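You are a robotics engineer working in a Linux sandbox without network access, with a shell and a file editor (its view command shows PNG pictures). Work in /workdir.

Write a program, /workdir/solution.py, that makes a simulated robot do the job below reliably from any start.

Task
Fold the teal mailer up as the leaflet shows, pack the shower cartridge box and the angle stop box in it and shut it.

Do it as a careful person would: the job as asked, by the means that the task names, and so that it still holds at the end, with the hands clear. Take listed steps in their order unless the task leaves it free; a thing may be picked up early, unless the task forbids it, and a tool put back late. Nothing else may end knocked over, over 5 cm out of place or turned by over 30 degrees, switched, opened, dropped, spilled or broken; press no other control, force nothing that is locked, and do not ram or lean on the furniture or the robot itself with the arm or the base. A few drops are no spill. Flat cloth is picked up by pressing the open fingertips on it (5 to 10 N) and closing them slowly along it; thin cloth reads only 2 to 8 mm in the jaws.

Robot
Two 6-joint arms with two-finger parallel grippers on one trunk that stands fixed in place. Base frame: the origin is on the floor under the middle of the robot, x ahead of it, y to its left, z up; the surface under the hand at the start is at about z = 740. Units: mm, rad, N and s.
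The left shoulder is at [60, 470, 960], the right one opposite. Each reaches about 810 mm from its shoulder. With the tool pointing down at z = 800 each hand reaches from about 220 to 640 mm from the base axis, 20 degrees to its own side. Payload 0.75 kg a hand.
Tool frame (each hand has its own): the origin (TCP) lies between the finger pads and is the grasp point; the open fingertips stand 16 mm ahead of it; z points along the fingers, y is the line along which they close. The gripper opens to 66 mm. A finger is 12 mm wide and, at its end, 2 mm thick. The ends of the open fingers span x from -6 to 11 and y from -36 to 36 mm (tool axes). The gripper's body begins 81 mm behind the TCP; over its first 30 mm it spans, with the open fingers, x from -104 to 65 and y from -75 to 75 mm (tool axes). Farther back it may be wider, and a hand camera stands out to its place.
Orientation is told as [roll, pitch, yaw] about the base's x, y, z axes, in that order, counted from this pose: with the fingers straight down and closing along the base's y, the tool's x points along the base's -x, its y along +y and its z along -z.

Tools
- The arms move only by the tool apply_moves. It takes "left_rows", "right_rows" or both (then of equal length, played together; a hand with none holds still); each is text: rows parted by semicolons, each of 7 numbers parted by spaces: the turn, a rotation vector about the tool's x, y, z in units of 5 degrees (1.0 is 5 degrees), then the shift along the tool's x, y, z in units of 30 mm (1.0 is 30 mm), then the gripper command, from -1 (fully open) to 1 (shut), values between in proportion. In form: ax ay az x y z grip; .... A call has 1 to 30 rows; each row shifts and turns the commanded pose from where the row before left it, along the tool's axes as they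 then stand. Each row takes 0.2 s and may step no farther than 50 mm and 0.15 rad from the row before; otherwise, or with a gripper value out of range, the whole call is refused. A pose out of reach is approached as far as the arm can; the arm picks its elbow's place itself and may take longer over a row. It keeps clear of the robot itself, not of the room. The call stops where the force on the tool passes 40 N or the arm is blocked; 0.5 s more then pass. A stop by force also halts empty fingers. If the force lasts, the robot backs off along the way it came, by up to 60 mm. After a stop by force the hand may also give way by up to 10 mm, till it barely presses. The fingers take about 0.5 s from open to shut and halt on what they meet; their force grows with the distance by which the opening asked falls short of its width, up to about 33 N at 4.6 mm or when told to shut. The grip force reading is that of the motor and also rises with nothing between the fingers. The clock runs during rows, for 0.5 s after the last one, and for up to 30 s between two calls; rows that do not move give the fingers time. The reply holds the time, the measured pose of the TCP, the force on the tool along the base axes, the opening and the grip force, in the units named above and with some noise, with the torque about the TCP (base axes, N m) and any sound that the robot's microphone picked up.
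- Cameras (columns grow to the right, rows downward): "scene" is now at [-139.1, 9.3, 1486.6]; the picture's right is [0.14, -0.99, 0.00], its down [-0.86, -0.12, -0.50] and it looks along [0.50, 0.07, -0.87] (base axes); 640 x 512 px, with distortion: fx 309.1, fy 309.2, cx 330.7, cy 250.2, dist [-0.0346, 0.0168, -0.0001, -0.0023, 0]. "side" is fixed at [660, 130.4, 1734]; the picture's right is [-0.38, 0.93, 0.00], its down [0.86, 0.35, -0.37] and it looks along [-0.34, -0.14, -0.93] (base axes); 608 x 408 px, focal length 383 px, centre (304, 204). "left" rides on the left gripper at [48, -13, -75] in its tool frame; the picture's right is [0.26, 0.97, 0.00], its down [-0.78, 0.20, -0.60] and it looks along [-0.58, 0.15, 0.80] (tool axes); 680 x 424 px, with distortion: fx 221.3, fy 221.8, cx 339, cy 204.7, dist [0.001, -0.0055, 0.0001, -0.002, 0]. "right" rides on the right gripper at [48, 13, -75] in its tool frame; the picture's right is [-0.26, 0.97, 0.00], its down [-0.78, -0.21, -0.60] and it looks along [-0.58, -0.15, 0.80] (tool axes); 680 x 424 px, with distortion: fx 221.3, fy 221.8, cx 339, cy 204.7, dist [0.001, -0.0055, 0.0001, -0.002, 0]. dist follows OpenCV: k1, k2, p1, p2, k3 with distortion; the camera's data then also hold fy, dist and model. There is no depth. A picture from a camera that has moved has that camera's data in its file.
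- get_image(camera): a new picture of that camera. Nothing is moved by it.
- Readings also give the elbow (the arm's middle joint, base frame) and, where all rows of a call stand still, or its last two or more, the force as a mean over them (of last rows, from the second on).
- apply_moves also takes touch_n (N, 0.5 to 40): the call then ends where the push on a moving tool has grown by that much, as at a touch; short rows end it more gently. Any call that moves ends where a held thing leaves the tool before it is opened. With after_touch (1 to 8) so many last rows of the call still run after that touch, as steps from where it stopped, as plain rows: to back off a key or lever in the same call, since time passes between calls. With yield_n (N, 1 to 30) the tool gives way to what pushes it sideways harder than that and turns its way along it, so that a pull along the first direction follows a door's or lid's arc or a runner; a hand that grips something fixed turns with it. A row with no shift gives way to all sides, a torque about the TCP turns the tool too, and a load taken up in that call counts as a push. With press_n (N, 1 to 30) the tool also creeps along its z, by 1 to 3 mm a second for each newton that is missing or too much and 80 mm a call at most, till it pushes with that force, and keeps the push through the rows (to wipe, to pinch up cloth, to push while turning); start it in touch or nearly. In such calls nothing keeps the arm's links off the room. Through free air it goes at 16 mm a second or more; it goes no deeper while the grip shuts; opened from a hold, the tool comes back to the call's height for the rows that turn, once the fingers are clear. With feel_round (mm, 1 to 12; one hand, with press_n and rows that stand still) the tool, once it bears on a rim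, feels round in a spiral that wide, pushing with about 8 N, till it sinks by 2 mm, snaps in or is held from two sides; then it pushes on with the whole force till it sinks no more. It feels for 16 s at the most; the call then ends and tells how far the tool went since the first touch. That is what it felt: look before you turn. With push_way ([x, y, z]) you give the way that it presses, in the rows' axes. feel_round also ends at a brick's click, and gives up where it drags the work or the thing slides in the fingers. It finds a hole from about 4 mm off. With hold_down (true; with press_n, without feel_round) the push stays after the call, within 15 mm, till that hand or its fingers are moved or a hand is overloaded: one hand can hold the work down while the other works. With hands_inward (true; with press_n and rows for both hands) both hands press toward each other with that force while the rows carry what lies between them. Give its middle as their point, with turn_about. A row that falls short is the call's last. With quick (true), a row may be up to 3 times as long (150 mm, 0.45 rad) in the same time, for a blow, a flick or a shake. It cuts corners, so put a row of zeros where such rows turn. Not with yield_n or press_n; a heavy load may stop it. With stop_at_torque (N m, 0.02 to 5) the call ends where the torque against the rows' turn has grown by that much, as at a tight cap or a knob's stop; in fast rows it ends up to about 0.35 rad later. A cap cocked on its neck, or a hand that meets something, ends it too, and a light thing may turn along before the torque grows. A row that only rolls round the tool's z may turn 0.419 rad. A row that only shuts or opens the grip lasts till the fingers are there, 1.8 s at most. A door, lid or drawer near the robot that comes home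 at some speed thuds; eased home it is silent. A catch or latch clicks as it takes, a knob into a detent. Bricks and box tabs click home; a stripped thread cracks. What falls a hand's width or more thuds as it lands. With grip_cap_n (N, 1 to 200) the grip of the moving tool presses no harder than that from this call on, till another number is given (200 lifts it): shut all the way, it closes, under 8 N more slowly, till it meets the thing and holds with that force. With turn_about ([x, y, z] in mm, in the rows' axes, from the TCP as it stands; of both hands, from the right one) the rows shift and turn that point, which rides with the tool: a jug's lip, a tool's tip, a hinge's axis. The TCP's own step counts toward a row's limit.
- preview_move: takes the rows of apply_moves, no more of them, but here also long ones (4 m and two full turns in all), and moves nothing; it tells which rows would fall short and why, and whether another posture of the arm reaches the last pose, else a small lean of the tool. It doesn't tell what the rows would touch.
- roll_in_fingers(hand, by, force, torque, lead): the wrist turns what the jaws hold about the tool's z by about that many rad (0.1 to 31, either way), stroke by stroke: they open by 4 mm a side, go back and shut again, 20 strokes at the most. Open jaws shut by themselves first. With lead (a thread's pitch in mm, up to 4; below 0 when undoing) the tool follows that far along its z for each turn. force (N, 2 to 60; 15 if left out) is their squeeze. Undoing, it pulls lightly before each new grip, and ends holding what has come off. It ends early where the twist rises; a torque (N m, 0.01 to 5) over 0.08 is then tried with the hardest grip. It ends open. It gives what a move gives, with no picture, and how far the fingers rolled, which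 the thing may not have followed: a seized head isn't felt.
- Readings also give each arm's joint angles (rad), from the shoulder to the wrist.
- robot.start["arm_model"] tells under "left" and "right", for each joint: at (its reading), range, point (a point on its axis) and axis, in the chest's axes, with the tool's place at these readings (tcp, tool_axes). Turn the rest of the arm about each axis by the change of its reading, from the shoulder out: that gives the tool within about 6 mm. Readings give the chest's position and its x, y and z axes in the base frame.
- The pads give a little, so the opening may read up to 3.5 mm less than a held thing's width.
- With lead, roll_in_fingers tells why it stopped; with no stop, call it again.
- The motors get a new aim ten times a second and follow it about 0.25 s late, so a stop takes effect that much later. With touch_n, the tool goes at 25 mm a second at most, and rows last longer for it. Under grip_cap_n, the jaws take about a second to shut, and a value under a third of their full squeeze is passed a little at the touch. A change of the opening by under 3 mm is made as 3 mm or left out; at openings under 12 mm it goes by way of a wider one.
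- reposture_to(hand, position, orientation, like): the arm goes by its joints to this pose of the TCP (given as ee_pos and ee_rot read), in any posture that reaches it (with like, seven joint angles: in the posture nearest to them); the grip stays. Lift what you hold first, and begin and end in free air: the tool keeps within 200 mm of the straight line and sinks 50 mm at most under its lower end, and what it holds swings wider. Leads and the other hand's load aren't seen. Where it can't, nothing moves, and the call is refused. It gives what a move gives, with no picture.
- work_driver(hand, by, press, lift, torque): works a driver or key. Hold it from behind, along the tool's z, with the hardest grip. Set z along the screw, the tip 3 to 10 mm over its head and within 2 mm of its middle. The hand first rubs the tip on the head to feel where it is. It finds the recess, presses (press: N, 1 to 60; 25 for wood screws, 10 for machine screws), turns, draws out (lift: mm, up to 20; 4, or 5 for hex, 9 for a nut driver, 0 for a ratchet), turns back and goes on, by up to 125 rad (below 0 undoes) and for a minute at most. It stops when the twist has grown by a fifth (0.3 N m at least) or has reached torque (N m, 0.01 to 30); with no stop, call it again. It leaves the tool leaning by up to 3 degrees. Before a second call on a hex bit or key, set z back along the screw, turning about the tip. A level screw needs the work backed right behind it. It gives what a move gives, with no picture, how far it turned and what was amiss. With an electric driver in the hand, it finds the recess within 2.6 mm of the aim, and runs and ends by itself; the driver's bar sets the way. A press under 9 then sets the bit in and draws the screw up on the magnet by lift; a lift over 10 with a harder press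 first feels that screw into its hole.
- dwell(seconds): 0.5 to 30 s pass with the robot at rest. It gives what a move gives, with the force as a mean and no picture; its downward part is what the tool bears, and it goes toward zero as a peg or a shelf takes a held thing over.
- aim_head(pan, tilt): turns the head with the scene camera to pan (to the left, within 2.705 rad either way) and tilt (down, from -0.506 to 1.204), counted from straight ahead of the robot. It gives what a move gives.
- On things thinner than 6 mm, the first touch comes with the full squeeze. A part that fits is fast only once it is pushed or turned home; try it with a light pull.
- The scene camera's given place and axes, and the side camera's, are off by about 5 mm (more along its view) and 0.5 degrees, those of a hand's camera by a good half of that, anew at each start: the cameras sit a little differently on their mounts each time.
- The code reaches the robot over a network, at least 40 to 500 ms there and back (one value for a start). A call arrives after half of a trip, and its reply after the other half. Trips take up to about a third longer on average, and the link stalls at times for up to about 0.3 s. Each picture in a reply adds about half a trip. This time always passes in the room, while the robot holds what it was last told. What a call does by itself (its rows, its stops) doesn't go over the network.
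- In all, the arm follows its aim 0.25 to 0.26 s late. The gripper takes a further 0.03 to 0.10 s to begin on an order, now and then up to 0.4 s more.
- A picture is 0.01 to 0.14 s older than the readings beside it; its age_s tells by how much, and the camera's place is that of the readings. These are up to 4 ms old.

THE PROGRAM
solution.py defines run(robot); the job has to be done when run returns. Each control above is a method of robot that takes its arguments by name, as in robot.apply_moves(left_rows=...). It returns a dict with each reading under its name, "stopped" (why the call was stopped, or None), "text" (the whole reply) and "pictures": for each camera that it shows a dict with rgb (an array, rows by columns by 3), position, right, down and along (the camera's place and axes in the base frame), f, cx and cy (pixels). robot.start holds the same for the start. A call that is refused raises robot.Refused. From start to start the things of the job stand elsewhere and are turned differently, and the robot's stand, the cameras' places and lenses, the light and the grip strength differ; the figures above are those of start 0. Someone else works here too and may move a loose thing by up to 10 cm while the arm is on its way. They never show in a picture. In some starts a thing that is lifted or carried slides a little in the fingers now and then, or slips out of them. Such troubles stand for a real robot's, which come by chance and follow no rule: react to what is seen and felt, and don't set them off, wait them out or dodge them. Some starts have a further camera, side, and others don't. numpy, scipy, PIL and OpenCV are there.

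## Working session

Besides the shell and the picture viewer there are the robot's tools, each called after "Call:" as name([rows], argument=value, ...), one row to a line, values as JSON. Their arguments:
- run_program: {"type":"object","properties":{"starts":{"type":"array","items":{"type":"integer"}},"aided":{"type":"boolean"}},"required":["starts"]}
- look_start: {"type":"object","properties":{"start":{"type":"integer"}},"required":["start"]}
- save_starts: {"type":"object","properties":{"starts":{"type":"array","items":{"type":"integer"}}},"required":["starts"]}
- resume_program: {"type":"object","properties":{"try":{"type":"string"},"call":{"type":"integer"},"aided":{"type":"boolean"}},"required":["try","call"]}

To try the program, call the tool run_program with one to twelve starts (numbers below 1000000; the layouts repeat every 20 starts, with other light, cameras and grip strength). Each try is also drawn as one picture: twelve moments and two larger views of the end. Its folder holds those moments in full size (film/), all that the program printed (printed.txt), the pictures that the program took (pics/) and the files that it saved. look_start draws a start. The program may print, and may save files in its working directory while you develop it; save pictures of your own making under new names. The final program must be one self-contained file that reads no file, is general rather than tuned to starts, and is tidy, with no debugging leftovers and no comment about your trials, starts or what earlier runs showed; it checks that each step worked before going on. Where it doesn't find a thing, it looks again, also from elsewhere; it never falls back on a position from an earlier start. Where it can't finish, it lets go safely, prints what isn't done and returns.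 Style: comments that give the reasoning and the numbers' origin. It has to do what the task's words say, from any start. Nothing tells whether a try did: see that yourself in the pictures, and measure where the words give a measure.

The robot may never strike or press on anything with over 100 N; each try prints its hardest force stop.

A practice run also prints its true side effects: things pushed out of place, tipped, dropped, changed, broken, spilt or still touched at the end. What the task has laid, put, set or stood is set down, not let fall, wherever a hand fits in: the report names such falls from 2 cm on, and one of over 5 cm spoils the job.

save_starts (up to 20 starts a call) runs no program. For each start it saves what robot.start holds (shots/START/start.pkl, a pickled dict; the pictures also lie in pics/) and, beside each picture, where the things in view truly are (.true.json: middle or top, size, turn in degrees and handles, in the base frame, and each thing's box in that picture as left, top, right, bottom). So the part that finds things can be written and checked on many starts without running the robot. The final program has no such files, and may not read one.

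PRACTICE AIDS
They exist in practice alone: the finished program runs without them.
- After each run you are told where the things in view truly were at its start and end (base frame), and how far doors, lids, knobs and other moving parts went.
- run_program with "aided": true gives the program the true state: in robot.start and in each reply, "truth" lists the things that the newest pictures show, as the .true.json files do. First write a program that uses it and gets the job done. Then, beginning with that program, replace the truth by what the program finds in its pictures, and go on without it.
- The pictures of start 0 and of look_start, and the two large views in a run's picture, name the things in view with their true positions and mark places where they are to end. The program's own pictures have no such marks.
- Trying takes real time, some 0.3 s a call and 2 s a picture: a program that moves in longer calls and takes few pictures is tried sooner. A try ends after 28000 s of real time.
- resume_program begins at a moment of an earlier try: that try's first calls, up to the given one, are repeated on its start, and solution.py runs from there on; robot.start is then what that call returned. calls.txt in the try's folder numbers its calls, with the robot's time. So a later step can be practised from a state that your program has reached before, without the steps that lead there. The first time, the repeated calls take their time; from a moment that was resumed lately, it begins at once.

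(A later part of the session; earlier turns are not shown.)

```bash
cd /workdir && cat dev/f_job.py | sed -n 420,830p
```

```text
                holder.fly(self.unpin(holder))
                self.park(holder)
        self.sweep(arm, holder, [touch(stages[-1], depth=depth) for depth in (15, 12, 9, 6, 4)])
        self.say('low', arm)
        shut = sight.point(side * 90, -23, 11)
        for cap in (20, 30):
            arm.follow([dict(p=shut - X * 3, opening=0, force=0 * EZ, n=4)], grip_cap_n=cap)
            self.say('shut', arm)
            if arm.gap() < 11:
                break
        arm.follow([dict(p=shut, R=slant(-X, 91, -side), n=3)], grip_cap_n=7)
        self.say('level', arm)
        for down in (2, 4, 6, 7):
            arm.follow([dict(p=shut - down * EZ, force=-min(3 * down, 10) * EZ, n=3)])
            self.say('seat', arm)
        arm.follow([dict(n=3)], grip_cap_n=4)
        self.say('soft', arm)
        arm.follow([dict(force=0 * EZ, n=2), dict(opening=16, n=3)])
        self.say('open', arm)
        arm.follow([dict(opening=50, n=3)])
        self.say('open', arm)
        self.lift_off(arm, by=90)
        if holder.force.any():
            holder.fly(self.unpin(holder))
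        for name in ('outer', 'rim', 'inner'):
            sight.expect(name + END[side], 90, 3)
        for wall in ('front', 'back'):
            sight.expect(wall, 89, 2)

    def hold_ears(self, arm):
        """Press the two ears of the arm's own side down, which draws the front and back walls upright."""
        sight, side = self.sight, arm.side
        X, Y, _ = sight.axes()
        R = self.abreast(arm, 25)
        arm.work_with(vec(19.5, 0, -20))  # the fingers' underside, 36 mm from their tips

        def corners(upright):
            a, b = (sight.posed(wall + ' ear' + END[side], vec(side * 113, way * 98.5, CARD / 2), {wall: 92} if upright else {})[0]
                    for wall, way in (('back', 1), ('front', -1)))
            return np.r_[(a + b) / 2, (a - b) @ Y]

        start, end = corners(False), corners(True)
        # There the fingers' middles lie 19 mm farther apart than their pads. They close by 4 mm more
        # than the ears' corners come together, for what they slip.
        wide = min(start[3] - 19, OPEN)
        start[3], end[3] = wide, wide - (start[3] - end[3]) - 4
        arm.fly(arm.swing_way(start[:3] + 50 * EZ, R, opening=wide))
        arm.fly([dict(p=start[:3] + 6 * EZ)], within=1.5)
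        arm.follow([dict(p=start[:3], force=-11 * EZ, n=4)])
        self.say('on ears', arm)
        for state in np.linspace(start, end, 5)[1:]:
            arm.follow([dict(p=state[:3], opening=state[3], n=2)])
            self.say('ears held', arm)

    # --- the two boxes
    def upright(self, arm, p, closing, lean=0):
        """Tool axes for fingers that point down and close along `closing`, the wrist leaning forward by `lean`."""
        def awkward(R):
            roll = abs(arm.kin.posture(p, R)[5])
            return roll + 20 * (roll > 2.9) + R[0, 0] * lean / 3  # the bulky part goes to the side with room

        R = frame(rot(EY, lean) @ -EZ, closing)
        return min((R, R @ rot(EZ, 180)), key=awkward)

    def pick(self, box, arm):
        """Take a box across its width and bring it, low over the table, to its waiting spot."""
        sight, wide, aimed = self.sight, min(box.size[1] + 20, OPEN), None
        arm.work_with(TIP)
        for _ in range(6):
            walled = sight.fast and (np.abs(sight.axes() @ (box.p - sight.centre()))[:2] < (150, 110)).all()
            # The hand leans away from the robot's deck, the leaflet or the open lid.
            lean = -18 if walled else np.interp(box.p[0], (240, 320, 500, 580), (18, 0, 0, -18))
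            R = self.upright(arm, box.p, box.R[:, 1], lean)
            p = box.p + R[:, 2] * (box.size[2] / 2 - 13 - abs(R[2, 1]) * wide / 3)
            if aimed and np.linalg.norm(p - aimed[0]) < 5 and abs(R[:, 0] @ aimed[1][:, 1]) < 0.1 and R[:, 1] @ aimed[1][:, 1] > 0:
                break
            aimed = p, R
            arm.fly(arm.swing_way(p - R[:, 2] * 100, R, opening=wide) if np.linalg.norm(logm(R.T @ arm.R)) > 0.5 or np.linalg.norm(arm.p - p) > 110
                    else [dict(R=R, opening=wide)])
            arm.fly([dict(p=p - R[:, 2] * 45)], within=1.5)
            if not box.find(sight.view(arm.hand)):
                raise Trouble(f'the {box.name} is not where it was')
            self.say_box('seen', box)  # DEV
        else:
            raise Trouble(f'the {box.name} is not made out clearly')
        arm.fly([dict(p=p - R[:, 2] * 25, R=R), dict(p=p, step=9)])
        self.S['w'] = box.size[1]  # DEV
        arm.follow([dict(opening=0, n=12)], grip_cap_n=9)
        self.say('gripped', arm)
        arm.load = box
        # The pads have lined the box up with themselves and drawn it to their middle.
        tcp, R = arm.true_pose()
        box.R = frame(box.R[:, 2] - R[:, 1] * (R[:, 1] @ box.R[:, 2]), R[:, 1])
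        box.p = box.p + R[:, 1] * (R[:, 1] @ (tcp - box.p))
        self.note_grip(arm)
        lift = 70 if walled else 18
        self.carry(arm, [dict(p=arm.p + lift * EZ, step=8)])
        spot = WAITING_SPOTS[arm.hand] + (box.size[2] / 2 + 18) * EZ
        self.carry(arm, [dict(p=np.r_[spot[:2], arm.p[2]], R=frame(-EZ, R[:, 1]), step=14), dict(p=spot, step=14)])

    def note_grip(self, arm):
        """From now on the arm steers the box's middle."""
        tcp, R = arm.true_pose()
        arm.work_with((arm.load.p - tcp) @ R)
        arm.load.in_hand = R.T @ arm.load.R

    def carry(self, arm, way, within=None):
        self.check_grip(arm)
        arm.fly(way, within)
        self.check_grip(arm)
        self.say('carried', arm)

    def check_grip(self, arm):
        if abs(arm.gap() - arm.load.size[1]) > 6:
            raise Trouble(f'the {arm.load.name} is not in the fingers')

    def look_in_hand(self, arm):
        """See whether the box has slid in the fingers."""
        box, (tcp, R) = arm.load, arm.true_pose()
        box.p, box.R = tcp + R @ arm.tip, R @ box.in_hand
        if box.find_held(self.sight.view(arm.hand), tcp, R):
            self.note_grip(arm)
        self.say_box('in hand', box)  # DEV

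    def landing(self, arm, spot):
        """Where the held box's middle must go to touch down and then settle flat on this spot."""
        box = arm.load
        R = arm.R @ box.in_hand
        corners = box.corners(np.zeros(3), R)
        foot = corners[corners[:, 2].argmin()]
        axis = np.cross(R[:, 2], EZ) + 1e-9
        settled = rot(axis, np.degrees(np.arcsin(min(np.linalg.norm(axis), 1)))) @ foot
        return spot + settled * vec(1, 1, 0) - foot

    def set_down(self, arm, spot):
        box = arm.load
        self.look_in_hand(arm)
        p = self.landing(arm, spot)
        self.carry(arm, [dict(p=p + 9 * EZ, step=6)], within=1.5)
        self.carry(arm, [dict(p=p + 0.5 * EZ, step=2)])
        arm.load = None
        self.S['w'] = 0  # DEV
        arm.work_with(TIP)
        arm.follow([dict(opening=box.size[1] + 8, n=4)])
        self.say('let go', arm)
        back = -arm.R[:, 2]
        arm.fly([dict(p=arm.p + 25 * back, step=5), dict(p=arm.p + 25 * back + 70 * EZ)])

    def put_aside(self, box, arm):
        self.pick(box, arm)
        self.carry(arm, arm.swing_way(arm.p, self.upright(arm, arm.p, EY)))
        self.set_down(arm, WAITING_SPOTS[arm.hand])

    def make_room(self, box, arm):
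        """Hands reach in low from the sides, so each box waits on a spot that they do not pass."""
        self.locate(box, arm)
        self.repeat(f'putting the {box.name} aside', lambda slack: np.linalg.norm((box.p - WAITING_SPOTS[arm.hand])[:2]) < 35 + 15 * slack,
                    lambda: self.put_aside(box, arm), 4, look=lambda: self.locate(box, arm))

    def put_in(self, box, arm, x, closing):
        """Set a box down inside, x from the middle, the fingers closing along that axis of the mailer."""
        sight, side = self.sight, arm.side
        self.locate(box, arm)
        self.pick(box, arm)
        X, Y, _ = sight.axes()
        # The hand leans away from the upright lid and turns its bulky part away from it.
        R = frame(rot(X, 18) @ -EZ, sight.axes()[closing])
        R = max((R, R @ rot(EZ, 180)), key=lambda R: R[:, 0] @ (Y + side * X))
        self.carry(arm, arm.swing_way(arm.p, frame(-EZ, R[:, 1])))
        self.carry(arm, [dict(p=sight.point(side * 185, -10, box.size[2] / 2 + 26), R=R, step=14)], within=2)
        self.look_in_hand(arm)
        spot = sight.point(x, 2, CARD)
        p = self.landing(arm, spot)
        # In one go over the wall, which is 54 mm high, and down again.
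        self.carry(arm, [dict(p=np.r_[arm.p[:2], p[2] + 61], step=14), dict(p=p + 61 * EZ, step=14), dict(n=2), dict(p=p + 18 * EZ, step=10)])
        self.set_down(arm, spot)
        arm.fly([dict(p=sight.point(side * 190, -10, 130))])

    def packed(self, box):
        # The space that leaves room for the wings, the tuck flap and the lid.
        return box.lies_within(self.views, self.sight.centre() + block((-78, 78), (-44, 48), (CARD, 46)) @ self.sight.axes())

    # --- the lid
    def steady(self, arm, x, push):
        """Hold the box down by the rim on the arm's own side."""
        sight, side = self.sight, arm.side
        self.touch_down({arm: (sight.point(side * x, -5, 54), self.abreast(arm, 41))}, push, 56)
        self.say('steady', arm)

    def twist(self, arm, panel, point, inward, top, hold):
        """Grip a flap by its faces and turn it about its crease with the wrist.

        point, inward: where the fingertips go and the way they point, on the flat blank.
        """
        sight = self.sight
        p, Q = sight.posed(panel, point, {panel: top / 2})
        held = min((frame(inward, way) for way in (EZ, -EZ)), key=lambda R: abs(arm.kin.posture(p, Q @ R)[5]))

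        def pose(angle, back=0):
            p, Q = sight.posed(panel, point - back * held[:, 2], {panel: angle})
            return dict(p=p, R=Q @ held)

        start, rest = sight.angle(panel), top - spring(top)
        arm.work_with(TIP)
        arm.fly(arm.swing_way(**pose(start, 70), opening=36))
        arm.fly([pose(start)], within=1.5)
        arm.follow([dict(opening=0, n=4)], grip_cap_n=200)
        self.say('gripped', arm)
        for part in np.array_split(np.linspace(start, top, 27), 3):
            arm.follow([pose(angle) for angle in part])
            self.say('twist %.0f' % part[-1], arm)
        self.call('dwell', seconds=hold)
        arm.follow([pose(angle) for angle in np.linspace(top, rest, 12)])
        self.say('back', arm)
        arm.fly([dict(opening=20, n=3), pose(rest, 70)])
        sight.expect(panel, rest, 5)
        self.say('free')

    def fold_wing(self, arm):
        side = arm.side
        self.twist(arm, 'wing' + END[side], vec(side * 113, 170, CARD / 2), vec(-side * sind(20), -cosd(20), 0), 159 + 3 * self.attempt, 30)

    def start_tuck(self, arm):
        side = arm.side
        self.twist(arm, 'tuck', vec(side * 62, 229, CARD / 2), vec(-side * cosd(10), -sind(10), 0), 98, 15)

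    def push_lid(self, arm, top, push, hold):
        """Push the lid down to `top` with the shut fingertips and hold it there."""
        sight, side = self.sight, arm.side
        R, rest = self.abreast(arm, 75), sight.angle('lid')

        def touch(angle, clear=0):
            # While the lid is steep, its top edge meets the fingers' flank, 7 mm out from their tips.
            p, Q = sight.posed('lid', vec(side * 24, 186, -clear - np.interp(angle, (0, 20, 80), (7, 3, 1.2))), {'lid': angle})
            return dict(p=p, force=Q[:, 2] * push * np.clip((angle - rest) / 15, 0, 1))

        arm.work_with(TIP)
        first = touch(rest, 10)['p']
        # The way behind the upright lid leads over the tuck flap's top.
        above = np.r_[first[:2], first[2] + np.interp(rest, (0, 45), (85, 50))]
        arm.fly([dict(p=np.r_[arm.p[:2], max(arm.p[2], above[2])])])
        arm.fly(arm.swing_way(above, R, opening=0))
        arm.fly([dict(p=first)], within=2)
        for part in np.array_split(np.linspace(rest, top, 30), 4):
            arm.follow([touch(angle) for angle in part])
            self.say('lid %.0f' % part[-1], arm)
        arm.insist(1.5, 8)
        self.say('insisted', arm)
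        self.call('dwell', seconds=hold)
        arm.follow([dict(touch(angle), force=0 * EZ) for angle in np.linspace(top, 30 if top < 90 else 80, 12)])
        arm.fly([dict(p=arm.p + 70 * EZ)])
        self.say('off')

    def steer_tuck(self, arm, bend=121):
        """Take the corner of lid and tuck flap between the fingertips and lead the flap in behind the front wall."""
        sight, side = self.sight, arm.side
        X, Y, _ = sight.axes()
        upright, rests = self.abreast(arm, 75), (sight.angle('lid'), sight.angle('tuck'))

        def straddle(lid, tuck, clear=0):
            angles = {'lid': lid, 'tuck': tuck}
            a, A = sight.posed('lid', vec(side * 24, 162, 0), angles)
            b, B = sight.posed('tuck', vec(side * 24, 229, 0), angles)
            R = rot(X, np.degrees(np.arctan2((a - b) @ EZ, (a - b) @ Y))) @ upright
            return dict(p=(a + b) / 2 - (1.2 + clear) * R[:, 2], R=R, opening=min(np.linalg.norm(a - b), OPEN),
                        force=A[:, 2] * 2 * (lid > rests[0]) + B[:, 2] * 4 * strain(tuck, rests[1]))

        arm.work_with(TIP)
        first = straddle(*rests, 10)
        arm.fly(arm.swing_way(first['p'] + 40 * EZ, first['R'], opening=first['opening']))
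        arm.fly([dict(p=first['p'])], within=2)
        stages = [rests, (52, rests[1] + 5), (52, 80), (52, 100), (54, bend), (61, bend), (66, bend), (72, bend - 2)]
        for a, b in zip(stages, stages[1:]):
            arm.follow([straddle(*angles) for angles in np.linspace(a, b, 6)[1:]], grip_cap_n=200)
            self.say('steer %s' % np.array(b), arm)
            if not arm.insist(1.5, 6):
                self.say('insisted', arm)
        arm.follow([dict(straddle(72, 95, 6), force=0 * EZ, n=3)])
        arm.fly([dict(p=arm.p - 60 * arm.R[:, 2])])
        self.say('off')

    # --- the steps, each tried until the pictures show it done
    def let_go(self):
        """Take all force off, put down what is held, and back both hands out the way they point."""
        for arm in self.arms:
            try:
                if arm.load and abs(arm.gap() - arm.load.size[1]) < 6:
                    self.carry(arm, [dict(p=np.r_[arm.p[:2], TABLE + 90]), dict(p=WAITING_SPOTS[arm.hand] + 90 * EZ), dict(p=WAITING_SPOTS[arm.hand] + 45 * EZ)])
                    self.set_down(arm, WAITING_SPOTS[arm.hand])
            except Trouble as trouble:
                print(trouble)
            arm.load = None
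            arm.work_with(TIP)
            arm.from_here()
            arm.follow([dict(force=0 * EZ, opening=arm.gap(), n=2), dict(opening=min(arm.gap() + 12, OPEN), n=3)])
            if arm.p[2] < TABLE + 145:
                clear = arm.p - 45 * arm.R[:, 2]
                arm.follow([dict(p=clear, step=10), dict(p=np.r_[clear[:2], max(clear[2], TABLE + 150)])])

    def repeat(self, what, done, step, tries, look=None):
        """done(slack) tells whether the step is done; after the last try a little less will do."""
        for self.attempt in range(tries):
            if done(0):
                return
            try:
                step()
            except Trouble as trouble:
                print(f'{what}: {trouble}')
                self.let_go()
            (look or self.survey)()
            self.note(what)  # DEV
        if not done(1):
            raise Trouble(what + ' did not work')

    def bent(self, least, *panels):
        return lambda slack: all(self.sight.angle(panel) >= least - 4 * slack for panel in panels)

    def pinch_front(self):
        sight = self.sight
        start = max(sight.angle('front'), 0)
        self.pinch(self.right, sight.point(74, -51.5, 0), -sight.axes()[1], 50.5, start, 40 if start < 4 else 60, up=1)
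        sight.expect('front', 5 if start < 4 else 22, 10)

    def pinch_side(self, arm):
        sight, side = self.sight, arm.side
        self.pinch(arm, sight.point(side * 148, -22, 0), sight.axes()[0] * side, 51.8, 0, 36, up=-side)
        for name, angle in (('outer', 2), ('rim', 2), ('inner', 8)):
            sight.expect(name + END[side], angle, 2 + angle / 3)

    def fold_side(self, arm, holder):
        sight, side = self.sight, arm.side
        names = [name + END[side] for name in ('outer', 'rim', 'inner')]

        def pin():
            self.pin(holder, -side * 45, -22, sight.axes()[0] * side, 72, 15, -1)

        def stand():
            self.make_room(self.boxes[side > 0], arm)
            pin()
            self.raise_side(arm, holder)
            holder.fly(self.unpin(holder))

        def roll():
            if sight.angle('outer' + END[-side]) > 60:
                pin()
            else:
                self.hold_ears(holder)
            self.roll_side(arm, holder)

        self.repeat('lifting the edge of the%s side' % END[side], lambda slack: self.side_edge(side, map(sight.angle, names))[0][2] > TABLE + 4 - 2 * slack,
                    lambda: self.pinch_side(arm), 5)
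        self.repeat('raising the%s outer wall' % END[side], self.bent(38, names[0]), stand, 3)
        self.repeat('rolling the%s inner wall in' % END[side], self.bent(78, *names), roll, 3)
        sight.settle({name + END[side]: 89.5 for name in ('outer', 'rim', 'inner', 'front ear', 'back ear')})

    def fold_box(self):
        left, right = self.arms
        self.find_blank()
        self.calibrate()
        for box, arm in zip(self.boxes, self.arms):
            self.make_room(box, arm)
        self.survey()
        self.repeat('placing the blank', self.placed, self.drag_blank, 12)
        self.repeat('lifting the front wall', self.bent(17, 'front'), self.pinch_front, 6)
        self.repeat('raising the front wall', self.bent(70, 'front'), lambda: self.push_front(right, left, 133), 3)
        self.repeat('lifting the back wall', self.bent(14, 'back'), lambda: self.start_back(right, left), 3)
        self.repeat('raising the back wall', self.bent(70, 'back'), lambda: self.push_back(right, left, 133), 3)
        for arm, holder in ((right, left), (left, right)):
            ears = [wall + ' ear' + END[arm.side] for wall in ('front', 'back')]
            self.repeat('folding the%s ears in' % END[arm.side], self.bent(72, *ears), lambda: self.push_ears(arm, holder), 3)
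        for arm, holder in ((right, left), (left, right)):
            self.fold_side(arm, holder)
        self.sight.settle({'front': 89.5, 'back': 89.5})

    def pack(self):
        for box, arm, x, closing in zip(self.boxes, self.arms, (-29, 46), (1, 0)):
            self.repeat(f'packing the {box.name}', lambda slack: self.packed(box), lambda: self.put_in(box, arm, x, closing), 5)

    def shut_box(self):
        left, right = self.arms
        sight = self.sight

        def held(holder, x, push, step):
            self.steady(holder, x, push)
            step()
            holder.fly(self.unpin(holder))

        def tuck_in():
            self.steer_tuck(left)
            sight.expect('lid', 70, 10)
            sight.expect('tuck', 95, 15)

        def push_lid(top, push, rest):
            self.push_lid(left, top, push, 30)
            sight.expect('lid', rest, 5)

        for arm, holder in ((right, left), (left, right)):
            self.repeat('folding the%s wing' % END[arm.side], self.bent(86.5, 'wing' + END[arm.side]),
                        lambda: held(holder, 84, 14, lambda: self.fold_wing(arm)), 3)
        self.repeat('folding the tuck flap', self.bent(40, 'tuck'), lambda: held(right, 90, 14, lambda: self.start_tuck(left)), 3)
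        self.repeat('creasing the lid', self.bent(38, 'lid'), lambda: held(right, 90, 18, lambda: push_lid(82, 3, 48)), 3)
        self.repeat('leading the tuck flap in', self.bent(64, 'lid', 'tuck'), lambda: held(right, 90, 18, tuck_in), 3)
        self.repeat('pressing the lid shut', self.bent(87, 'lid'), lambda: held(right, 90, 18, lambda: push_lid(91, 5, 90)), 3)
```

```bash
cd /workdir && cat dev/e_bot.py && cat dev/z_debug.py && cat dev/x22.py && cat mk.sh
```

```text
# ------------------------------------------------------------------ the robot as a whole
class Bot:
    def __init__(self, robot):
        self.robot, self.reading = robot, robot.start
        self.arms = self.left, self.right = Arm(self, 'left'), Arm(self, 'right')
        self.sight = Sight(self)

    def arm(self, hand):
        return self.left if hand == 'left' else self.right

    def call(self, control, **arguments):
        reply = getattr(self.robot, control)(**arguments)
        if 'left_ee_pos' in reply:
            self.reading = reply
        return reply

    def picture(self, camera):
        return self.call('get_image', camera=camera)['pictures'][camera]

    def play(self, ways, **options):
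        """Take each arm along its way, together. False if the robot stopped short."""
        before = {arm: dict(arm.__dict__) for arm in ways}
        try:
            plans = {arm: arm.plan(way) for arm, way in ways.items()}
        except OutOfReach:
            for arm in ways:
                arm.__dict__.update(before[arm])
            raise
        count, done = max(map(len, plans.values())), 0
        for _ in range(count + 3):
            rows = {arm.hand + '_rows': ';'.join(arm.row(*plan[min(i, len(plan) - 1)]) for i in range(done, min(done + 30, count)))
                    for arm, plan in plans.items()}
            reply, options = self.call('apply_moves', **rows, **options), {}
            if 'left the tool' in (reply['stopped'] or '') and not any(arm.load for arm in ways):
                # Card sliding past a finger counts as a loss. Any stop slackens both arms, so both go on.
                for arm in self.arms:
                    arm.sent = arm.read_pose()
                    plans.setdefault(arm, [arm.command(arm.aim)])
                done += max(int(re.search(r'row (\d+)', reply['text']).group(1)), 1)
                count = max(count, done + 2)
            elif reply['stopped'] or 'short' in reply['text']:
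                for arm in self.arms:
                    arm.restart()
                return False
            else:
                done += 30
            if done >= count:
                break
        return True

    def fly(self, ways, within=None):
        for arm in ways:
            arm.extra = np.zeros(3)
        for _ in range(4):
            before = {arm: arm.read_joints() for arm in ways}
            if not self.play({arm: [dict(way[0], force=np.zeros(3))] + way[1:] for arm, way in ways.items()}):
                raise Trouble('a hand met something on its way')
            for arm in ways:
                arm.learn(before[arm])
            ways = {arm: [{}] for arm in ways if within and np.linalg.norm(arm.where() - arm.p) > within}
            if not ways:
                break
            for arm in ways:
                arm.q = arm.read_joints()


# ================= development only
import pickle, base64
np.set_printoptions(precision=1, suppress=True, linewidth=200)
TN={'front wall':'front','back wall':'back','lid':'lid','tuck flap':'tuck'}
for _e in ('left','right'):
    TN.update({f'{_e} front ear':f'front ear {_e}',f'{_e} back ear':f'back ear {_e}',f'{_e} lid wing':f'wing {_e}',f'{_e} outer wall':f'outer {_e}',f'{_e} wall top':f'rim {_e}',f'{_e} inner wall':f'inner {_e}'})
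def short(n): return ''.join(w[0] for w in n.split()) if ' ' in n else n
class DevBot(Job):
    def __init__(s,robot):
        s.n=0;s.T={};s.last={};s.S={};s.mark=None
        if 'SNAP' in globals():
            d=pickle.loads(base64.b64decode(SNAP));s.robot=robot
            s.__dict__.update(d['bot']);s.arms=s.left,s.right=Arm.__new__(Arm),Arm.__new__(Arm);s.sight=Sight.__new__(Sight)
            s.views=[];bs=s.boxes;s.boxes=[Box.__new__(Box) for _ in bs]
            for o,v in zip(s.boxes,bs): o.__dict__.update(v)
            for o,v in zip((*s.arms,s.sight),d['parts']): o.__dict__.update(v);o.bot=s
            for a in s.arms: a.__dict__.setdefault('extra',np.zeros(3));k=Kinematics.__new__(Kinematics);k.__dict__.update(a.kin);a.kin=k
        else: super().__init__(robot)
        s.upd(robot.start)
    def snap(s):
        bot={k:v for k,v in s.__dict__.items() if k not in('robot','arms','left','right','sight','views','boxes')}
        bot['boxes']=[b.__dict__ for b in s.boxes]
        bot['reading']={k:v for k,v in s.reading.items() if k not in('pictures','truth','arm_model')}
        parts=[{k:(v.__dict__ if k=='kin' else None if k=='load' else v) for k,v in o.__dict__.items() if k!='bot'} for o in (*s.arms,s.sight)]
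        with open('state.pkl','ab') as f: pickle.dump(dict(n=s.n,bot=bot,parts=parts),f)
    def log(s,*a):
        if s.S.get('loud') or 'DRY' in globals(): print(*a)
        with open('log.txt','a') as f: print(*a,file=f)
    def upd(s,r):
        for t in r.get('truth') or []:
            o=s.T.get(t['name']);s.T[t['name']]=dict(t,n=s.n)
            if o and t['name'] in('teal mailer','shower cartridge box','angle stop box'):
                d=np.linalg.norm(np.subtract(o['centre'],t['centre']))
                if d>12 and not any(a.load and a.load.name==t['name'] for a in getattr(s,'arms',())): s.log('   moved',s.n,t['name'],o['centre'],t['centre'],o['yaw'],t['yaw'])
    def call(s,control,**k):
        s.n+=1;r=super().call(control,**k);s.upd(r)
        if r.get('stopped') or 'short' in r.get('text','') or s.extra(r): s.log('!!',s.n,control,(r.get('stopped') or '')[:70],s.extra(r)[:200])
        return r
    def picture(s,camera):
        s.snap();pic=super().picture(camera)
        if 'DRY' not in globals():
            with open('v%03d_%s.pkl'%(s.n,camera),'wb') as f: pickle.dump(dict(pic,T=s.T,rgb=cv2.imencode('.png',np.ascontiguousarray(pic['rgb']))[1]),f)
        return pic
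    def play(s,ways,**k):
        if 'DRY' in globals(): s.robot.bot=s
        return super().play(ways,**k)
    def extra(s,r):
        std=('time_s','left_','right_','chest','head pan','right joints','left joints','stopped in','stops so far')
        return ' | '.join(l for l in r.get('text','').split('\n') if l.strip() and not l.startswith(std)) if 'left_ee_pos' in r else ''
    def tang(s,name): return s.truth().get(name,0)
    def truth(s): return {TN[k[12:]]:t['now'] for k,t in s.T.items() if k[12:] in TN}
    def tr(s,full=False):
        cur={short(k):round(v) for k,v in s.truth().items()};m=s.T.get('teal mailer');o=[]
        if m: cur['M']=(*m['centre'],m['yaw'],m['tilt'])
        for k,v in cur.items():
            if (full and v!=0) or s.last.get(k,0)!=v: o.append(f'{k}={v:.0f}' if k!='M' else 'M=(%.0f %.0f %.0f y%.0f t%.0f)'%v)
        s.last=cur;return ' '.join(o)
    def say(s,tag,*arms):
        Q=s.sight.axes();o=f'#{s.n} {tag}'
        for a in arms:
            p=a.where();o+=f" {a.hand[0]}{Q@(p-s.sight.centre())} e{Q@(p-a.p)} F{np.round(Q@a.felt()).astype(int)}"+(' w%.1f'%a.gap() if 1<a.gap()<64 else '')
        s.log(o,s.tr());s.snap()
    def debug_fit(s,views,x,hits,share):
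        m=s.T.get('teal mailer');t=s.truth();o=''
        if m: o='d(%.1f %.1f %.1f)'%(x[30]-m['centre'][0],x[31]-m['centre'][1],wrap(x[32]-m['yaw']))
        o+=''.join(f' {short(k)}={x[32+INDEX[k]]:.0f}/{v:.0f}' for k,v in t.items() if abs(x[32+INDEX[k]]-v)>2.5)
        if s.S.get('verbose',1) or share<.6: s.log(f"   see#{s.n} {''.join(v.camera[0] for v in views)} {hits} {share:.2f} {o}")
        for v in views if share<.75 else ():
            off,J,_,uv,_=s.sight.match(v,x,3);im=v.rgb.copy();im[v.usable<.5]//=2
            for p,e in zip(uv,off): cv2.circle(im,tuple(np.round(p).astype(int)),0 if v.camera=='scene' else 1,(255,255,0) if abs(e)<1.5 else (255,0,0),-1)
            if share<.75: cv2.imwrite('o%03d_%s.jpg'%(s.n,v.camera),im[::-1,::-1,::-1] if v.camera!='scene' else im[...,::-1])
    def say_box(s,tag,b):
        t=s.T.get(b.name)
        if t: s.log(f"   {tag}#{s.n} {b.name[:6]} fit {b.misfit:.2f} d{b.p-t['centre']} yaw {wrap(np.degrees(np.arctan2(b.R[1,0],b.R[0,0]))-t['yaw'],180):.1f} tilt {np.degrees(np.arccos(min(1,abs(b.R[2,2])))):.0f}/{t['tilt']}")
    def packed(s,b):
        r=super().packed(b);t=s.T.get(b.name)
        if t: s.log('   packed',r,np.round(getattr(b,'inside',0),2),s.sight.axes()@(t['centre']-vec(*s.T['teal mailer']['centre'][:2],TABLE)),'yaw %.0f'%wrap(t['yaw']-s.sight.yaw(),180),'tilt',t['tilt'])
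        return r
    def note(s,what):
        s.snap();cur=s.tr(True).split(' M=');prev=s.S.get('prev',[]);s.S['prev']=cur[0].split()
        o=f"#{s.n} {what}: "+' '.join(c for c in cur[0].split() if c not in prev)+' '+cur[-1]
        s.log('==',o)
        if 'DRY' not in globals() and not s.S.get('loud'): s.S.setdefault('notes',[]).append(o)
def run(robot):
    b=DevBot(robot)
    global print
    out=print
    def print(*a,**k):
        if 'DRY' not in globals():
            if not k:
                with open('log.txt','a') as f: out('>>',*a,file=f)
        out(*a,**k)
    try: main(b)
    except Trouble as e:
        import traceback;print('TROUBLE',e,[f.name+':%d'%f.lineno for f in traceback.extract_tb(e.__traceback__)][2:])
    finally: b.snap();print(*b.S.get('notes',[])[-2:],sep='\n');print('END',b.n,b.tr(True))
def main(b):
    b.fold_box();b.pack();b.shut_box();b.park(*b.arms)
#!/bin/bash
# mk.sh dev/x.py [run call]   (x.py defines main(b))
cd /workdir; cat dev/[a-z]_*.py $1 > solution.py
if [ -n "$2" ]; then python3 - "$2" "$3" <<'PY' >> solution.py
import sys,pickle,base64
sys.path.insert(0,'/workdir')
from tools import snaps
print('SNAP=%r'%base64.b64encode(pickle.dumps(snaps(sys.argv[1])[int(sys.argv[2])])))
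PY
fi
python3 -m py_compile solution.py
```

```bash
cd /workdir && cat dev/a_math.py dev/b_model.py dev/c_arm.py
```

```text
import re

import cv2
import numpy as np
from numpy.lib.stride_tricks import sliding_window_view
from scipy.optimize import least_squares
from scipy.spatial.transform import Rotation

EX, EY, EZ = np.eye(3)
TABLE = 740.0


class Trouble(Exception):
    """A step did not work out."""


class OutOfReach(Trouble):
    """The arm cannot take a pose, or not smoothly."""


def vec(*a):
    return np.array(a, float)


def unit(v):
    return np.asarray(v, float) / np.linalg.norm(v)


def sind(a):
    return np.sin(np.radians(a))


def cosd(a):
    return np.cos(np.radians(a))


def wrap(a, period=360):
    return (a + period / 2) % period - period / 2


def expm(v):
    return cv2.Rodrigues(np.array(v, float))[0]


def logm(R):
    return Rotation.from_matrix(R).as_rotvec()


def rot(axis, degrees):
    return expm(unit(axis) * np.radians(degrees))


def heading(degrees):
    return vec(cosd(degrees), sind(degrees), 0)


def frame(z, y):
    """Tool axes with the fingers along z, closing as nearly along y as can be."""
    z = unit(z)
    y = unit(y - z * (y @ z))
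    return np.c_[np.cross(y, z), y, z]


def slant(way, dip, up):
    """Fingers along the level direction `way`, dipped by `dip` degrees, one above the other.

    up = 1 puts the tool's +y on top, -1 its -y.
    """
    return frame(way * cosd(dip) - EZ * sind(dip), up * (way * sind(dip) + EZ * cosd(dip)))


# ------------------------------------------------------------------ the mailer's shape
# Its own axes: x along the long side, y from the front wall toward the lid, z up, the
# origin under the middle of the floor. The outline is that of the flat blank, in mm.
CARD = 3.0
HUB = vec(0, 45, 0)  # the flat blank fits in a circle of 218 mm about this point of it


def both_halves(half):
    return half + [(-x, y) for x, y in half[::-1]]


def strip(x0, x1, y):
    return [(x0, -y), (x1, -y), (x1, y), (x0, y)]


EAR = [(90, 53.2), (132, 54), (136.6, 58.8), (136.6, 84.6), (112, 98.7), (90, 100.3)]
WING = [(82, 104.6), (88.5, 106.2), (94.8, 109.5), (103.8, 117.2), (110.2, 125.5), (117, 136.2),
        (123, 147.8), (123, 180.9), (82, 195.5)]
# name: the panel it hangs on, a point of its crease, the way out from there, its outline
PANELS = {
    'floor': (None, (0, 0), (1, 0), strip(-93.3, 93.3, 51.5)),
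    'front': ('floor', (0, -51.5), (0, -1), both_halves([(11, -102), (90, -102), (90, -51.5)])),
    'back': ('floor', (0, 51.5), (0, 1), both_halves([(90, 51.5), (90, 102.6)])),
    'lid': ('back', (0, 102.6), (0, 1), both_halves([(82, 102.6), (82, 202.1)])),
    'tuck': ('lid', (0, 202.1), (0, 1),
             both_halves([(76.5, 202.1), (76.5, 229), (74.3, 236), (69.8, 241), (63.5, 245), (55, 247)])),
}
END = {1: ' right', -1: ' left'}
for _side, _end in END.items():
    for _name, _parent, _x, _outline in (
            ('front ear', 'front', 90, [(x, -y) for x, y in EAR]),
            ('back ear', 'back', 90, EAR),
            ('wing', 'lid', 82, WING),
            ('outer', 'floor', 93.3, strip(93.3, 144.3, 52.7)),
            ('rim', 'outer' + _end, 144.3, strip(144.3, 151.1, 48.5)),
            ('inner', 'rim' + _end, 151.1, [(151.1, -48.5), (199.5, -45.8), (199.5, 45.8), (151.1, 48.5)])):
        PANELS[_name + _end] = (_parent, (_side * _x, 0), (_side, 0), [(_side * x, y) for x, y in _outline])
INDEX = {name: i for i, name in enumerate(PANELS)}
CORNERS = [np.array([(x, y, z) for x, y in panel[3] for z in (0, CARD)]) for panel in PANELS.values()]
# CARRIED[i, j]: panel i moves when crease j turns
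CARRIED = np.eye(len(PANELS), dtype=bool)
for _name, _panel in PANELS.items():
    if _panel[0]:
        CARRIED[INDEX[_name]] |= CARRIED[INDEX[_panel[0]]]


def bounding_planes(name):
    """A panel as the planes that bound it (normal, offset), and which of these faces are teal.

    Both sides and the creases are; the cut edges show the brown flutes.
    """
    outline = np.array(PANELS[name][3], float)
    sides = np.roll(outline, -1, 0) - outline
    normals = sides[:, ::-1] * vec(1, -1) / np.linalg.norm(sides, axis=1, keepdims=True)
    normals *= np.sign(normals[0] @ (outline[0] - outline.mean(0)))
    creases = [(crease, out) for other, (parent, crease, out, _) in PANELS.items() if parent and name in (other, parent)]
    teal = [any(abs(n @ out) > 0.999 and abs((p - crease) @ out) < 0.1 for crease, out in creases)
            for n, p in zip(normals, outline)]
    planes = np.c_[normals, np.zeros(len(outline)), (normals * outline).sum(1)]
    return np.r_[planes, [(0, 0, 1, CARD), (0, 0, -1, 0)]], np.array(teal + [True, True])


def outline_samples(spacing):
    """Panel, place and direction of points along both faces' outlines."""
    found = []
    for i, (_, _, _, outline) in enumerate(PANELS.values()):
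        outline = np.array(outline, float)
        for a, b in zip(outline, np.roll(outline, -1, 0)):
            n = max(1, int(np.linalg.norm(b - a) / spacing))
            found += [(i, *(a + (b - a) * (k + 0.5) / n), z, *(b - a) / n, 0) for k in range(n) for z in (0, CARD)]
    found = np.array(found)
    # The thumb notch takes 22 mm out of the front wall's edge.
    found = found[(np.abs(found[:, 1]) > 12) | (found[:, 2] > -100)]
    return found[:, 0].astype(int), found[:, 1:4], found[:, 4:]


PLANES = [bounding_planes(name) for name in PANELS]
SAMPLES = outline_samples(5)


def place_panels(x, y, angles):
    """Rotation, shift, crease axis and crease point of each panel; angles[0] is the yaw."""
    R, t, axes = [rot(EZ, angles[0])], [vec(x, y, TABLE)], [EZ]
    points = [t[0]]
    for (parent, crease, out, _), angle in zip(list(PANELS.values())[1:], angles[1:]):
        j, crease, axis = INDEX[parent], vec(*crease, CARD / 2), vec(out[1], -out[0], 0)
        turn = rot(axis, angle)
        axes.append(R[j] @ axis)
        points.append(t[j] + R[j] @ crease)
        t.append(t[j] + R[j] @ (crease - turn @ crease))
        R.append(R[j] @ turn)
    return np.array(R), np.array(t), np.array(axes), np.array(points)


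# ------------------------------------------------------------------ the arms
JOINTS = [0, 1, 3, 4, 5, 6]  # the third of the seven readings belongs to no joint
# Measured on the arms: how stiff each joint's motor is (N mm/rad), and by how much (rad)
# friction keeps it short of its aim.
STIFFNESS = vec(80, 230, 220, 50, 90, 15) * 1000
STICKING = vec(0.004, 0.0115, 0.0085, 0.004, 0.0035, 0.006)
OPEN = 66.0
TIP = vec(3, 0, 16)  # middle of the shut fingertips, in tool axes
# The finger on the +y side with the jaws shut: a pyramid from the tip to the knuckle, then a post.
FINGER = np.array([(-3, 0, 16), (9, 0, 16), (-3, 2.5, 16), (9, 2.5, 16), (-21, 7, -58), (29, 6, -52),
                   (29, 20, -52), (24, 27, -60), (-21, 26, -60), (-21, 8, -81), (19, 8, -81),
                   (19, 30, -81), (-21, 30, -81)], float)


def block(xs, ys, zs):
    return np.array([(x, y, z) for x in xs for y in ys for z in zs], float)


# The gripper's body is a cross of the fingers' rail and the camera bracket, then comes the wrist.
BODY = [block((-22, 22), (-75, 75), (-120, -81)), block((-104, 65), (-25, 25), (-140, -65)),
        block((-35, 35), (-35, 35), (-230, -110))]
DECK = block((-200, 172), (-600, 600), (700, 835))  # the robot's own base, which hides the table's near edge


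class Kinematics:
    def __init__(self, start, hand):
        model, chest = start['arm_model'][hand], np.array(start['chest position'], float)
        self.at = np.array(model['at'])[JOINTS]
        self.low, self.high = np.array(model['range'])[JOINTS].T
        self.points = np.array(model['point'], float)[JOINTS] + chest
        self.axes = np.array([unit(model['axis'][j]) for j in JOINTS])
        self.tcp = np.array(model['tcp']) + chest
        self.tool = Rotation.from_matrix(np.array(model['tool_axes']).T).as_matrix()

    def forward(self, q):
        """The TCP, the tool's axes, and each joint's axis and a point on it."""
        R, t, axes, points = np.eye(3), np.zeros(3), [], []
        for axis, point, turn in zip(self.axes, self.points, q - self.at):
            axes.append(R @ axis)
            points.append(R @ point + t)
            Q = expm(axis * turn)
            t, R = t + R @ (point - Q @ point), R @ Q
        return R @ self.tcp + t, R @ self.tool, np.array(axes), np.array(points)

    def inverse(self, p, R, q):
        """Joint angles near q for a pose, and what is left (mm; turns count at the hand's length)."""
        q = np.array(q, float)
        for _ in range(60):
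            now, Q, axes, points = self.forward(q)
            error = np.r_[p - now, logm(R @ Q.T) * 200]
            if np.abs(error).max() < 0.01:
                break
            J = np.r_[np.cross(axes, now - points).T, axes.T * 200]
            step = np.linalg.solve(J.T @ J + np.eye(6) * min(100, error @ error * 0.01 + 1e-3), J.T @ error)
            q += step * min(1, 0.3 / np.abs(step).max())
        return q, np.abs(error).max()

    def posture(self, p, R):
        """The one posture used for a pose: elbow up, wrist bent downward."""
        q = self.inverse(p, R, self.at)[0]
        if q[4] < 0:
            q[3:] = q[3] + np.pi, -q[4], q[5] + np.pi
        return wrap(q, 2 * np.pi)

    def allows(self, q):
        return bool(((q > self.low + 0.06) & (q < self.high - 0.06)).all())


class Arm:
    """One arm, steered by the true pose (p, R) of a working point `tip` on the tool.

    The motors get that pose's joint angles, less the encoders' offsets that the cameras
    have shown, plus what friction will swallow, plus what it takes to press with `force`.
    """

    def __init__(self, bot, hand):
        self.bot, self.hand = bot, hand
        self.side = -1 if hand == 'left' else 1  # the arm reaches in along side * y
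        self.kin = Kinematics(bot.reading, hand)
        self.offsets = np.zeros(6)
        self.tip, self.opening, self.load = TIP, OPEN, None
        # Per joint: a steady lag and the friction's band, learnt from moves through the air.
        self.lag = np.c_[np.zeros(6), STICKING]
        self.lag_cov = np.tile(np.diag([0.003 ** 2, 0.002 ** 2]), (6, 1, 1))
        self.restart()

    def read_pose(self):
        r = self.bot.reading
        turn = Rotation.from_euler('xyz', r[self.hand + '_ee_rot']).as_matrix()
        return np.array(r[self.hand + '_ee_pos'], float), turn @ np.diag([-1.0, 1, -1])

    def read_joints(self, pose=None):
        near = np.array(self.bot.reading[self.hand + '_joint angles'])[JOINTS]
        return self.kin.inverse(*(pose or self.read_pose()), near)[0]

    def true_pose(self):
        return self.kin.forward(self.read_joints() + self.offsets)[:2]

    def where(self):
        p, R = self.true_pose()
        return p + R @ self.tip

    def gap(self):
        return self.bot.reading[self.hand + '_opening']

    def felt(self):
        return np.array(self.bot.reading[self.hand + '_ft_force'], float)

    def from_here(self):
        """Plan on from where the hand has got to, not from where it was sent."""
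        self.q, self.p, self.R = self.read_joints(), self.where(), self.true_pose()[1]

    def restart(self):
        """After a stop the robot takes the measured pose as its command."""
        self.from_here()
        self.sent, self.aim = self.read_pose(), self.q.copy()
        self.force, self.extra, self.lean, self.give = np.zeros(3), np.zeros(3), np.zeros(6), np.zeros(6)

    def work_with(self, tip):
        self.p, self.tip = self.p + self.R @ (tip - self.tip), tip

    def row(self, p, R, opening):
        """The row that takes the command toward this pose, as far as a row may."""
        p0, R0 = self.sent
        turn = logm(R0.T @ R)
        part = 1 / max(1, np.linalg.norm(p - p0) / 49, np.linalg.norm(turn) / 0.147)
        self.sent = p0 + (p - p0) * part, R0 @ expm(turn * part)
        values = np.r_[np.degrees(turn) / 5 * part, (p - p0) @ R0 / 30 * part, np.clip(1 - 2 * opening / OPEN, -1, 1)]
        return ' '.join('%.5f' % v for v in values)

    def solve(self, p, R, near):
        q, left = self.kin.inverse(p - R @ self.tip, R, near + self.offsets)
        if left > 0.5 or not self.kin.allows(q - self.offsets):
            raise OutOfReach(f'the {self.hand} hand cannot reach {np.round(p)}')
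        return q - self.offsets

    def plan(self, way):
        """Commands, one a row, through the waypoints: dicts of p, R, opening, force, step (mm a row), n (rows)."""
        before, commands = dict(self.__dict__), []
        try:
            for point in way:
                p0, R0, f0 = self.p, self.R, self.force
                p1, R1, f1 = point.get('p', p0), point.get('R', R0), point.get('force', f0)
                self.opening = point.get('opening', self.opening)
                turn = logm(R0.T @ R1)
                # A row may carry the TCP 50 mm and 0.15 rad; the rest is room for the corrections.
                n = int(np.ceil(max(point.get('n', 1), np.linalg.norm(p1 - p0) / point.get('step', 25),
                                    np.linalg.norm(p1 - p0 - (R1 - R0) @ self.tip) / 34,
                                    np.linalg.norm(turn) / 0.1) - 1e-6))
                for t in np.arange(1, n + 1) / n:
                    commands += self.step_to(p0 + (p1 - p0) * t, R0 @ expm(turn * t), f0 + (f1 - f0) * t)
                self.p, self.R, self.force = p1, R1, f1
        except OutOfReach:
            self.__dict__.update(before)
            raise
        return commands

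    def step_to(self, p, R, force):
        q = self.solve(p, R, self.q)
        if np.abs(q - self.q).max() > 0.35:
            raise OutOfReach(f'the {self.hand} wrist would whip round at {np.round(p)}')
        _, _, axes, points = self.kin.forward(q + self.offsets)
        give = np.cross(axes, p - points) @ (force + self.extra * force.any()) / STIFFNESS
        # Friction acts against the way a joint last went; it flips within a milliradian.
        self.lean = np.clip(self.lean + (q - self.q + 0.3 * (give - self.give)) / 0.001, -1, 1)
        self.lag_cov = self.lag_cov + np.diag([np.abs(q - self.q).max() * 0.006 ** 2, 0])
        self.q, self.give = q, give
        before, self.aim = self.aim, q + self.lag[:, 0] + self.lean * self.lag[:, 1] + give
        (p0, R0), (p1, R1) = self.kin.forward(before)[:2], self.kin.forward(self.aim)[:2]
        n = int(max(np.linalg.norm(p1 - p0) / 48, np.linalg.norm(logm(R0.T @ R1)) / 0.145)) + 1
        return [self.command(before + (self.aim - before) * (i + 1) / n) for i in range(n)]

    def command(self, aim):
        return *self.kin.forward(aim)[:2], self.opening

    def learn(self, q_before):
        """Kalman step for each joint that has just slid to rest in free air."""
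        q = self.read_joints()
        for j in range(6):
            if abs(q[j] - q_before[j]) > 0.003 and abs(self.lean[j]) == 1:
                h, P = vec(1, self.lean[j]), self.lag_cov[j]
                gain = P @ h / (h @ P @ h + 0.002 ** 2)
                self.lag[j] += gain * (self.aim[j] - q[j] - h @ self.lag[j])
                P -= np.outer(gain, h @ P)

    def follow(self, way, **options):
        return self.bot.play({self: way}, **options)

    def go(self, **point):
        return self.follow([point])

    def fly(self, way, within=None):
        """Follow the way through free air; with `within`, nudge until that near its end."""
        self.bot.fly({self: way}, within)

    def insist(self, within, most):
        """In touch: push on, by up to `most` N more than planned, till the tip is that near its place."""
        for _ in range(3):
            short = self.p - self.where()
            if np.linalg.norm(short) < within:
                return True
            self.q = self.read_joints()
            _, _, axes, points = self.kin.forward(self.q + self.offsets)
            levers = np.cross(axes, self.p - points)
            extra = self.extra + 0.7 * np.linalg.solve(levers.T @ (levers / STIFFNESS[:, None]), short)
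            self.extra = extra / max(1, np.linalg.norm(extra) / most)
            self.follow([{}])
        return np.linalg.norm(self.p - self.where()) < within

    def swing_way(self, p, R, **point):
        """Waypoints that turn all joints evenly, which no wrist singularity can upset."""
        q0, q1 = self.q, self.solve(p, R, self.kin.posture(p - R @ self.tip, R) - self.offsets)
        n = int(np.abs(q1 - q0).max() / 0.055) + 1
        poses = [self.kin.forward(q0 + (q1 - q0) * i / n + self.offsets)[:2] for i in range(1, n + 1)]
        return [dict(point, p=tcp + Q @ self.tip, R=Q, step=40) for tcp, Q in poses]

    def fingers(self):
        """Corner points of both fingers in the base frame."""
        p, R = self.true_pose()
        return [p + ((FINGER + EY * self.gap() / 2) * vec(1, s, 1)) @ R.T for s in (1, -1)]

    def links(self):
        """Rough convex bodies of the gripper's body, the forearm and the upper arm."""
        p, R, _, points = self.kin.forward(self.read_joints() + self.offsets)
        cube = block(*[(-32, 32)] * 3)
        return [p + part @ R.T for part in BODY] + [np.r_[points[i] + cube, points[j] + cube] for i, j in ((1, 2), (2, 4))]
```

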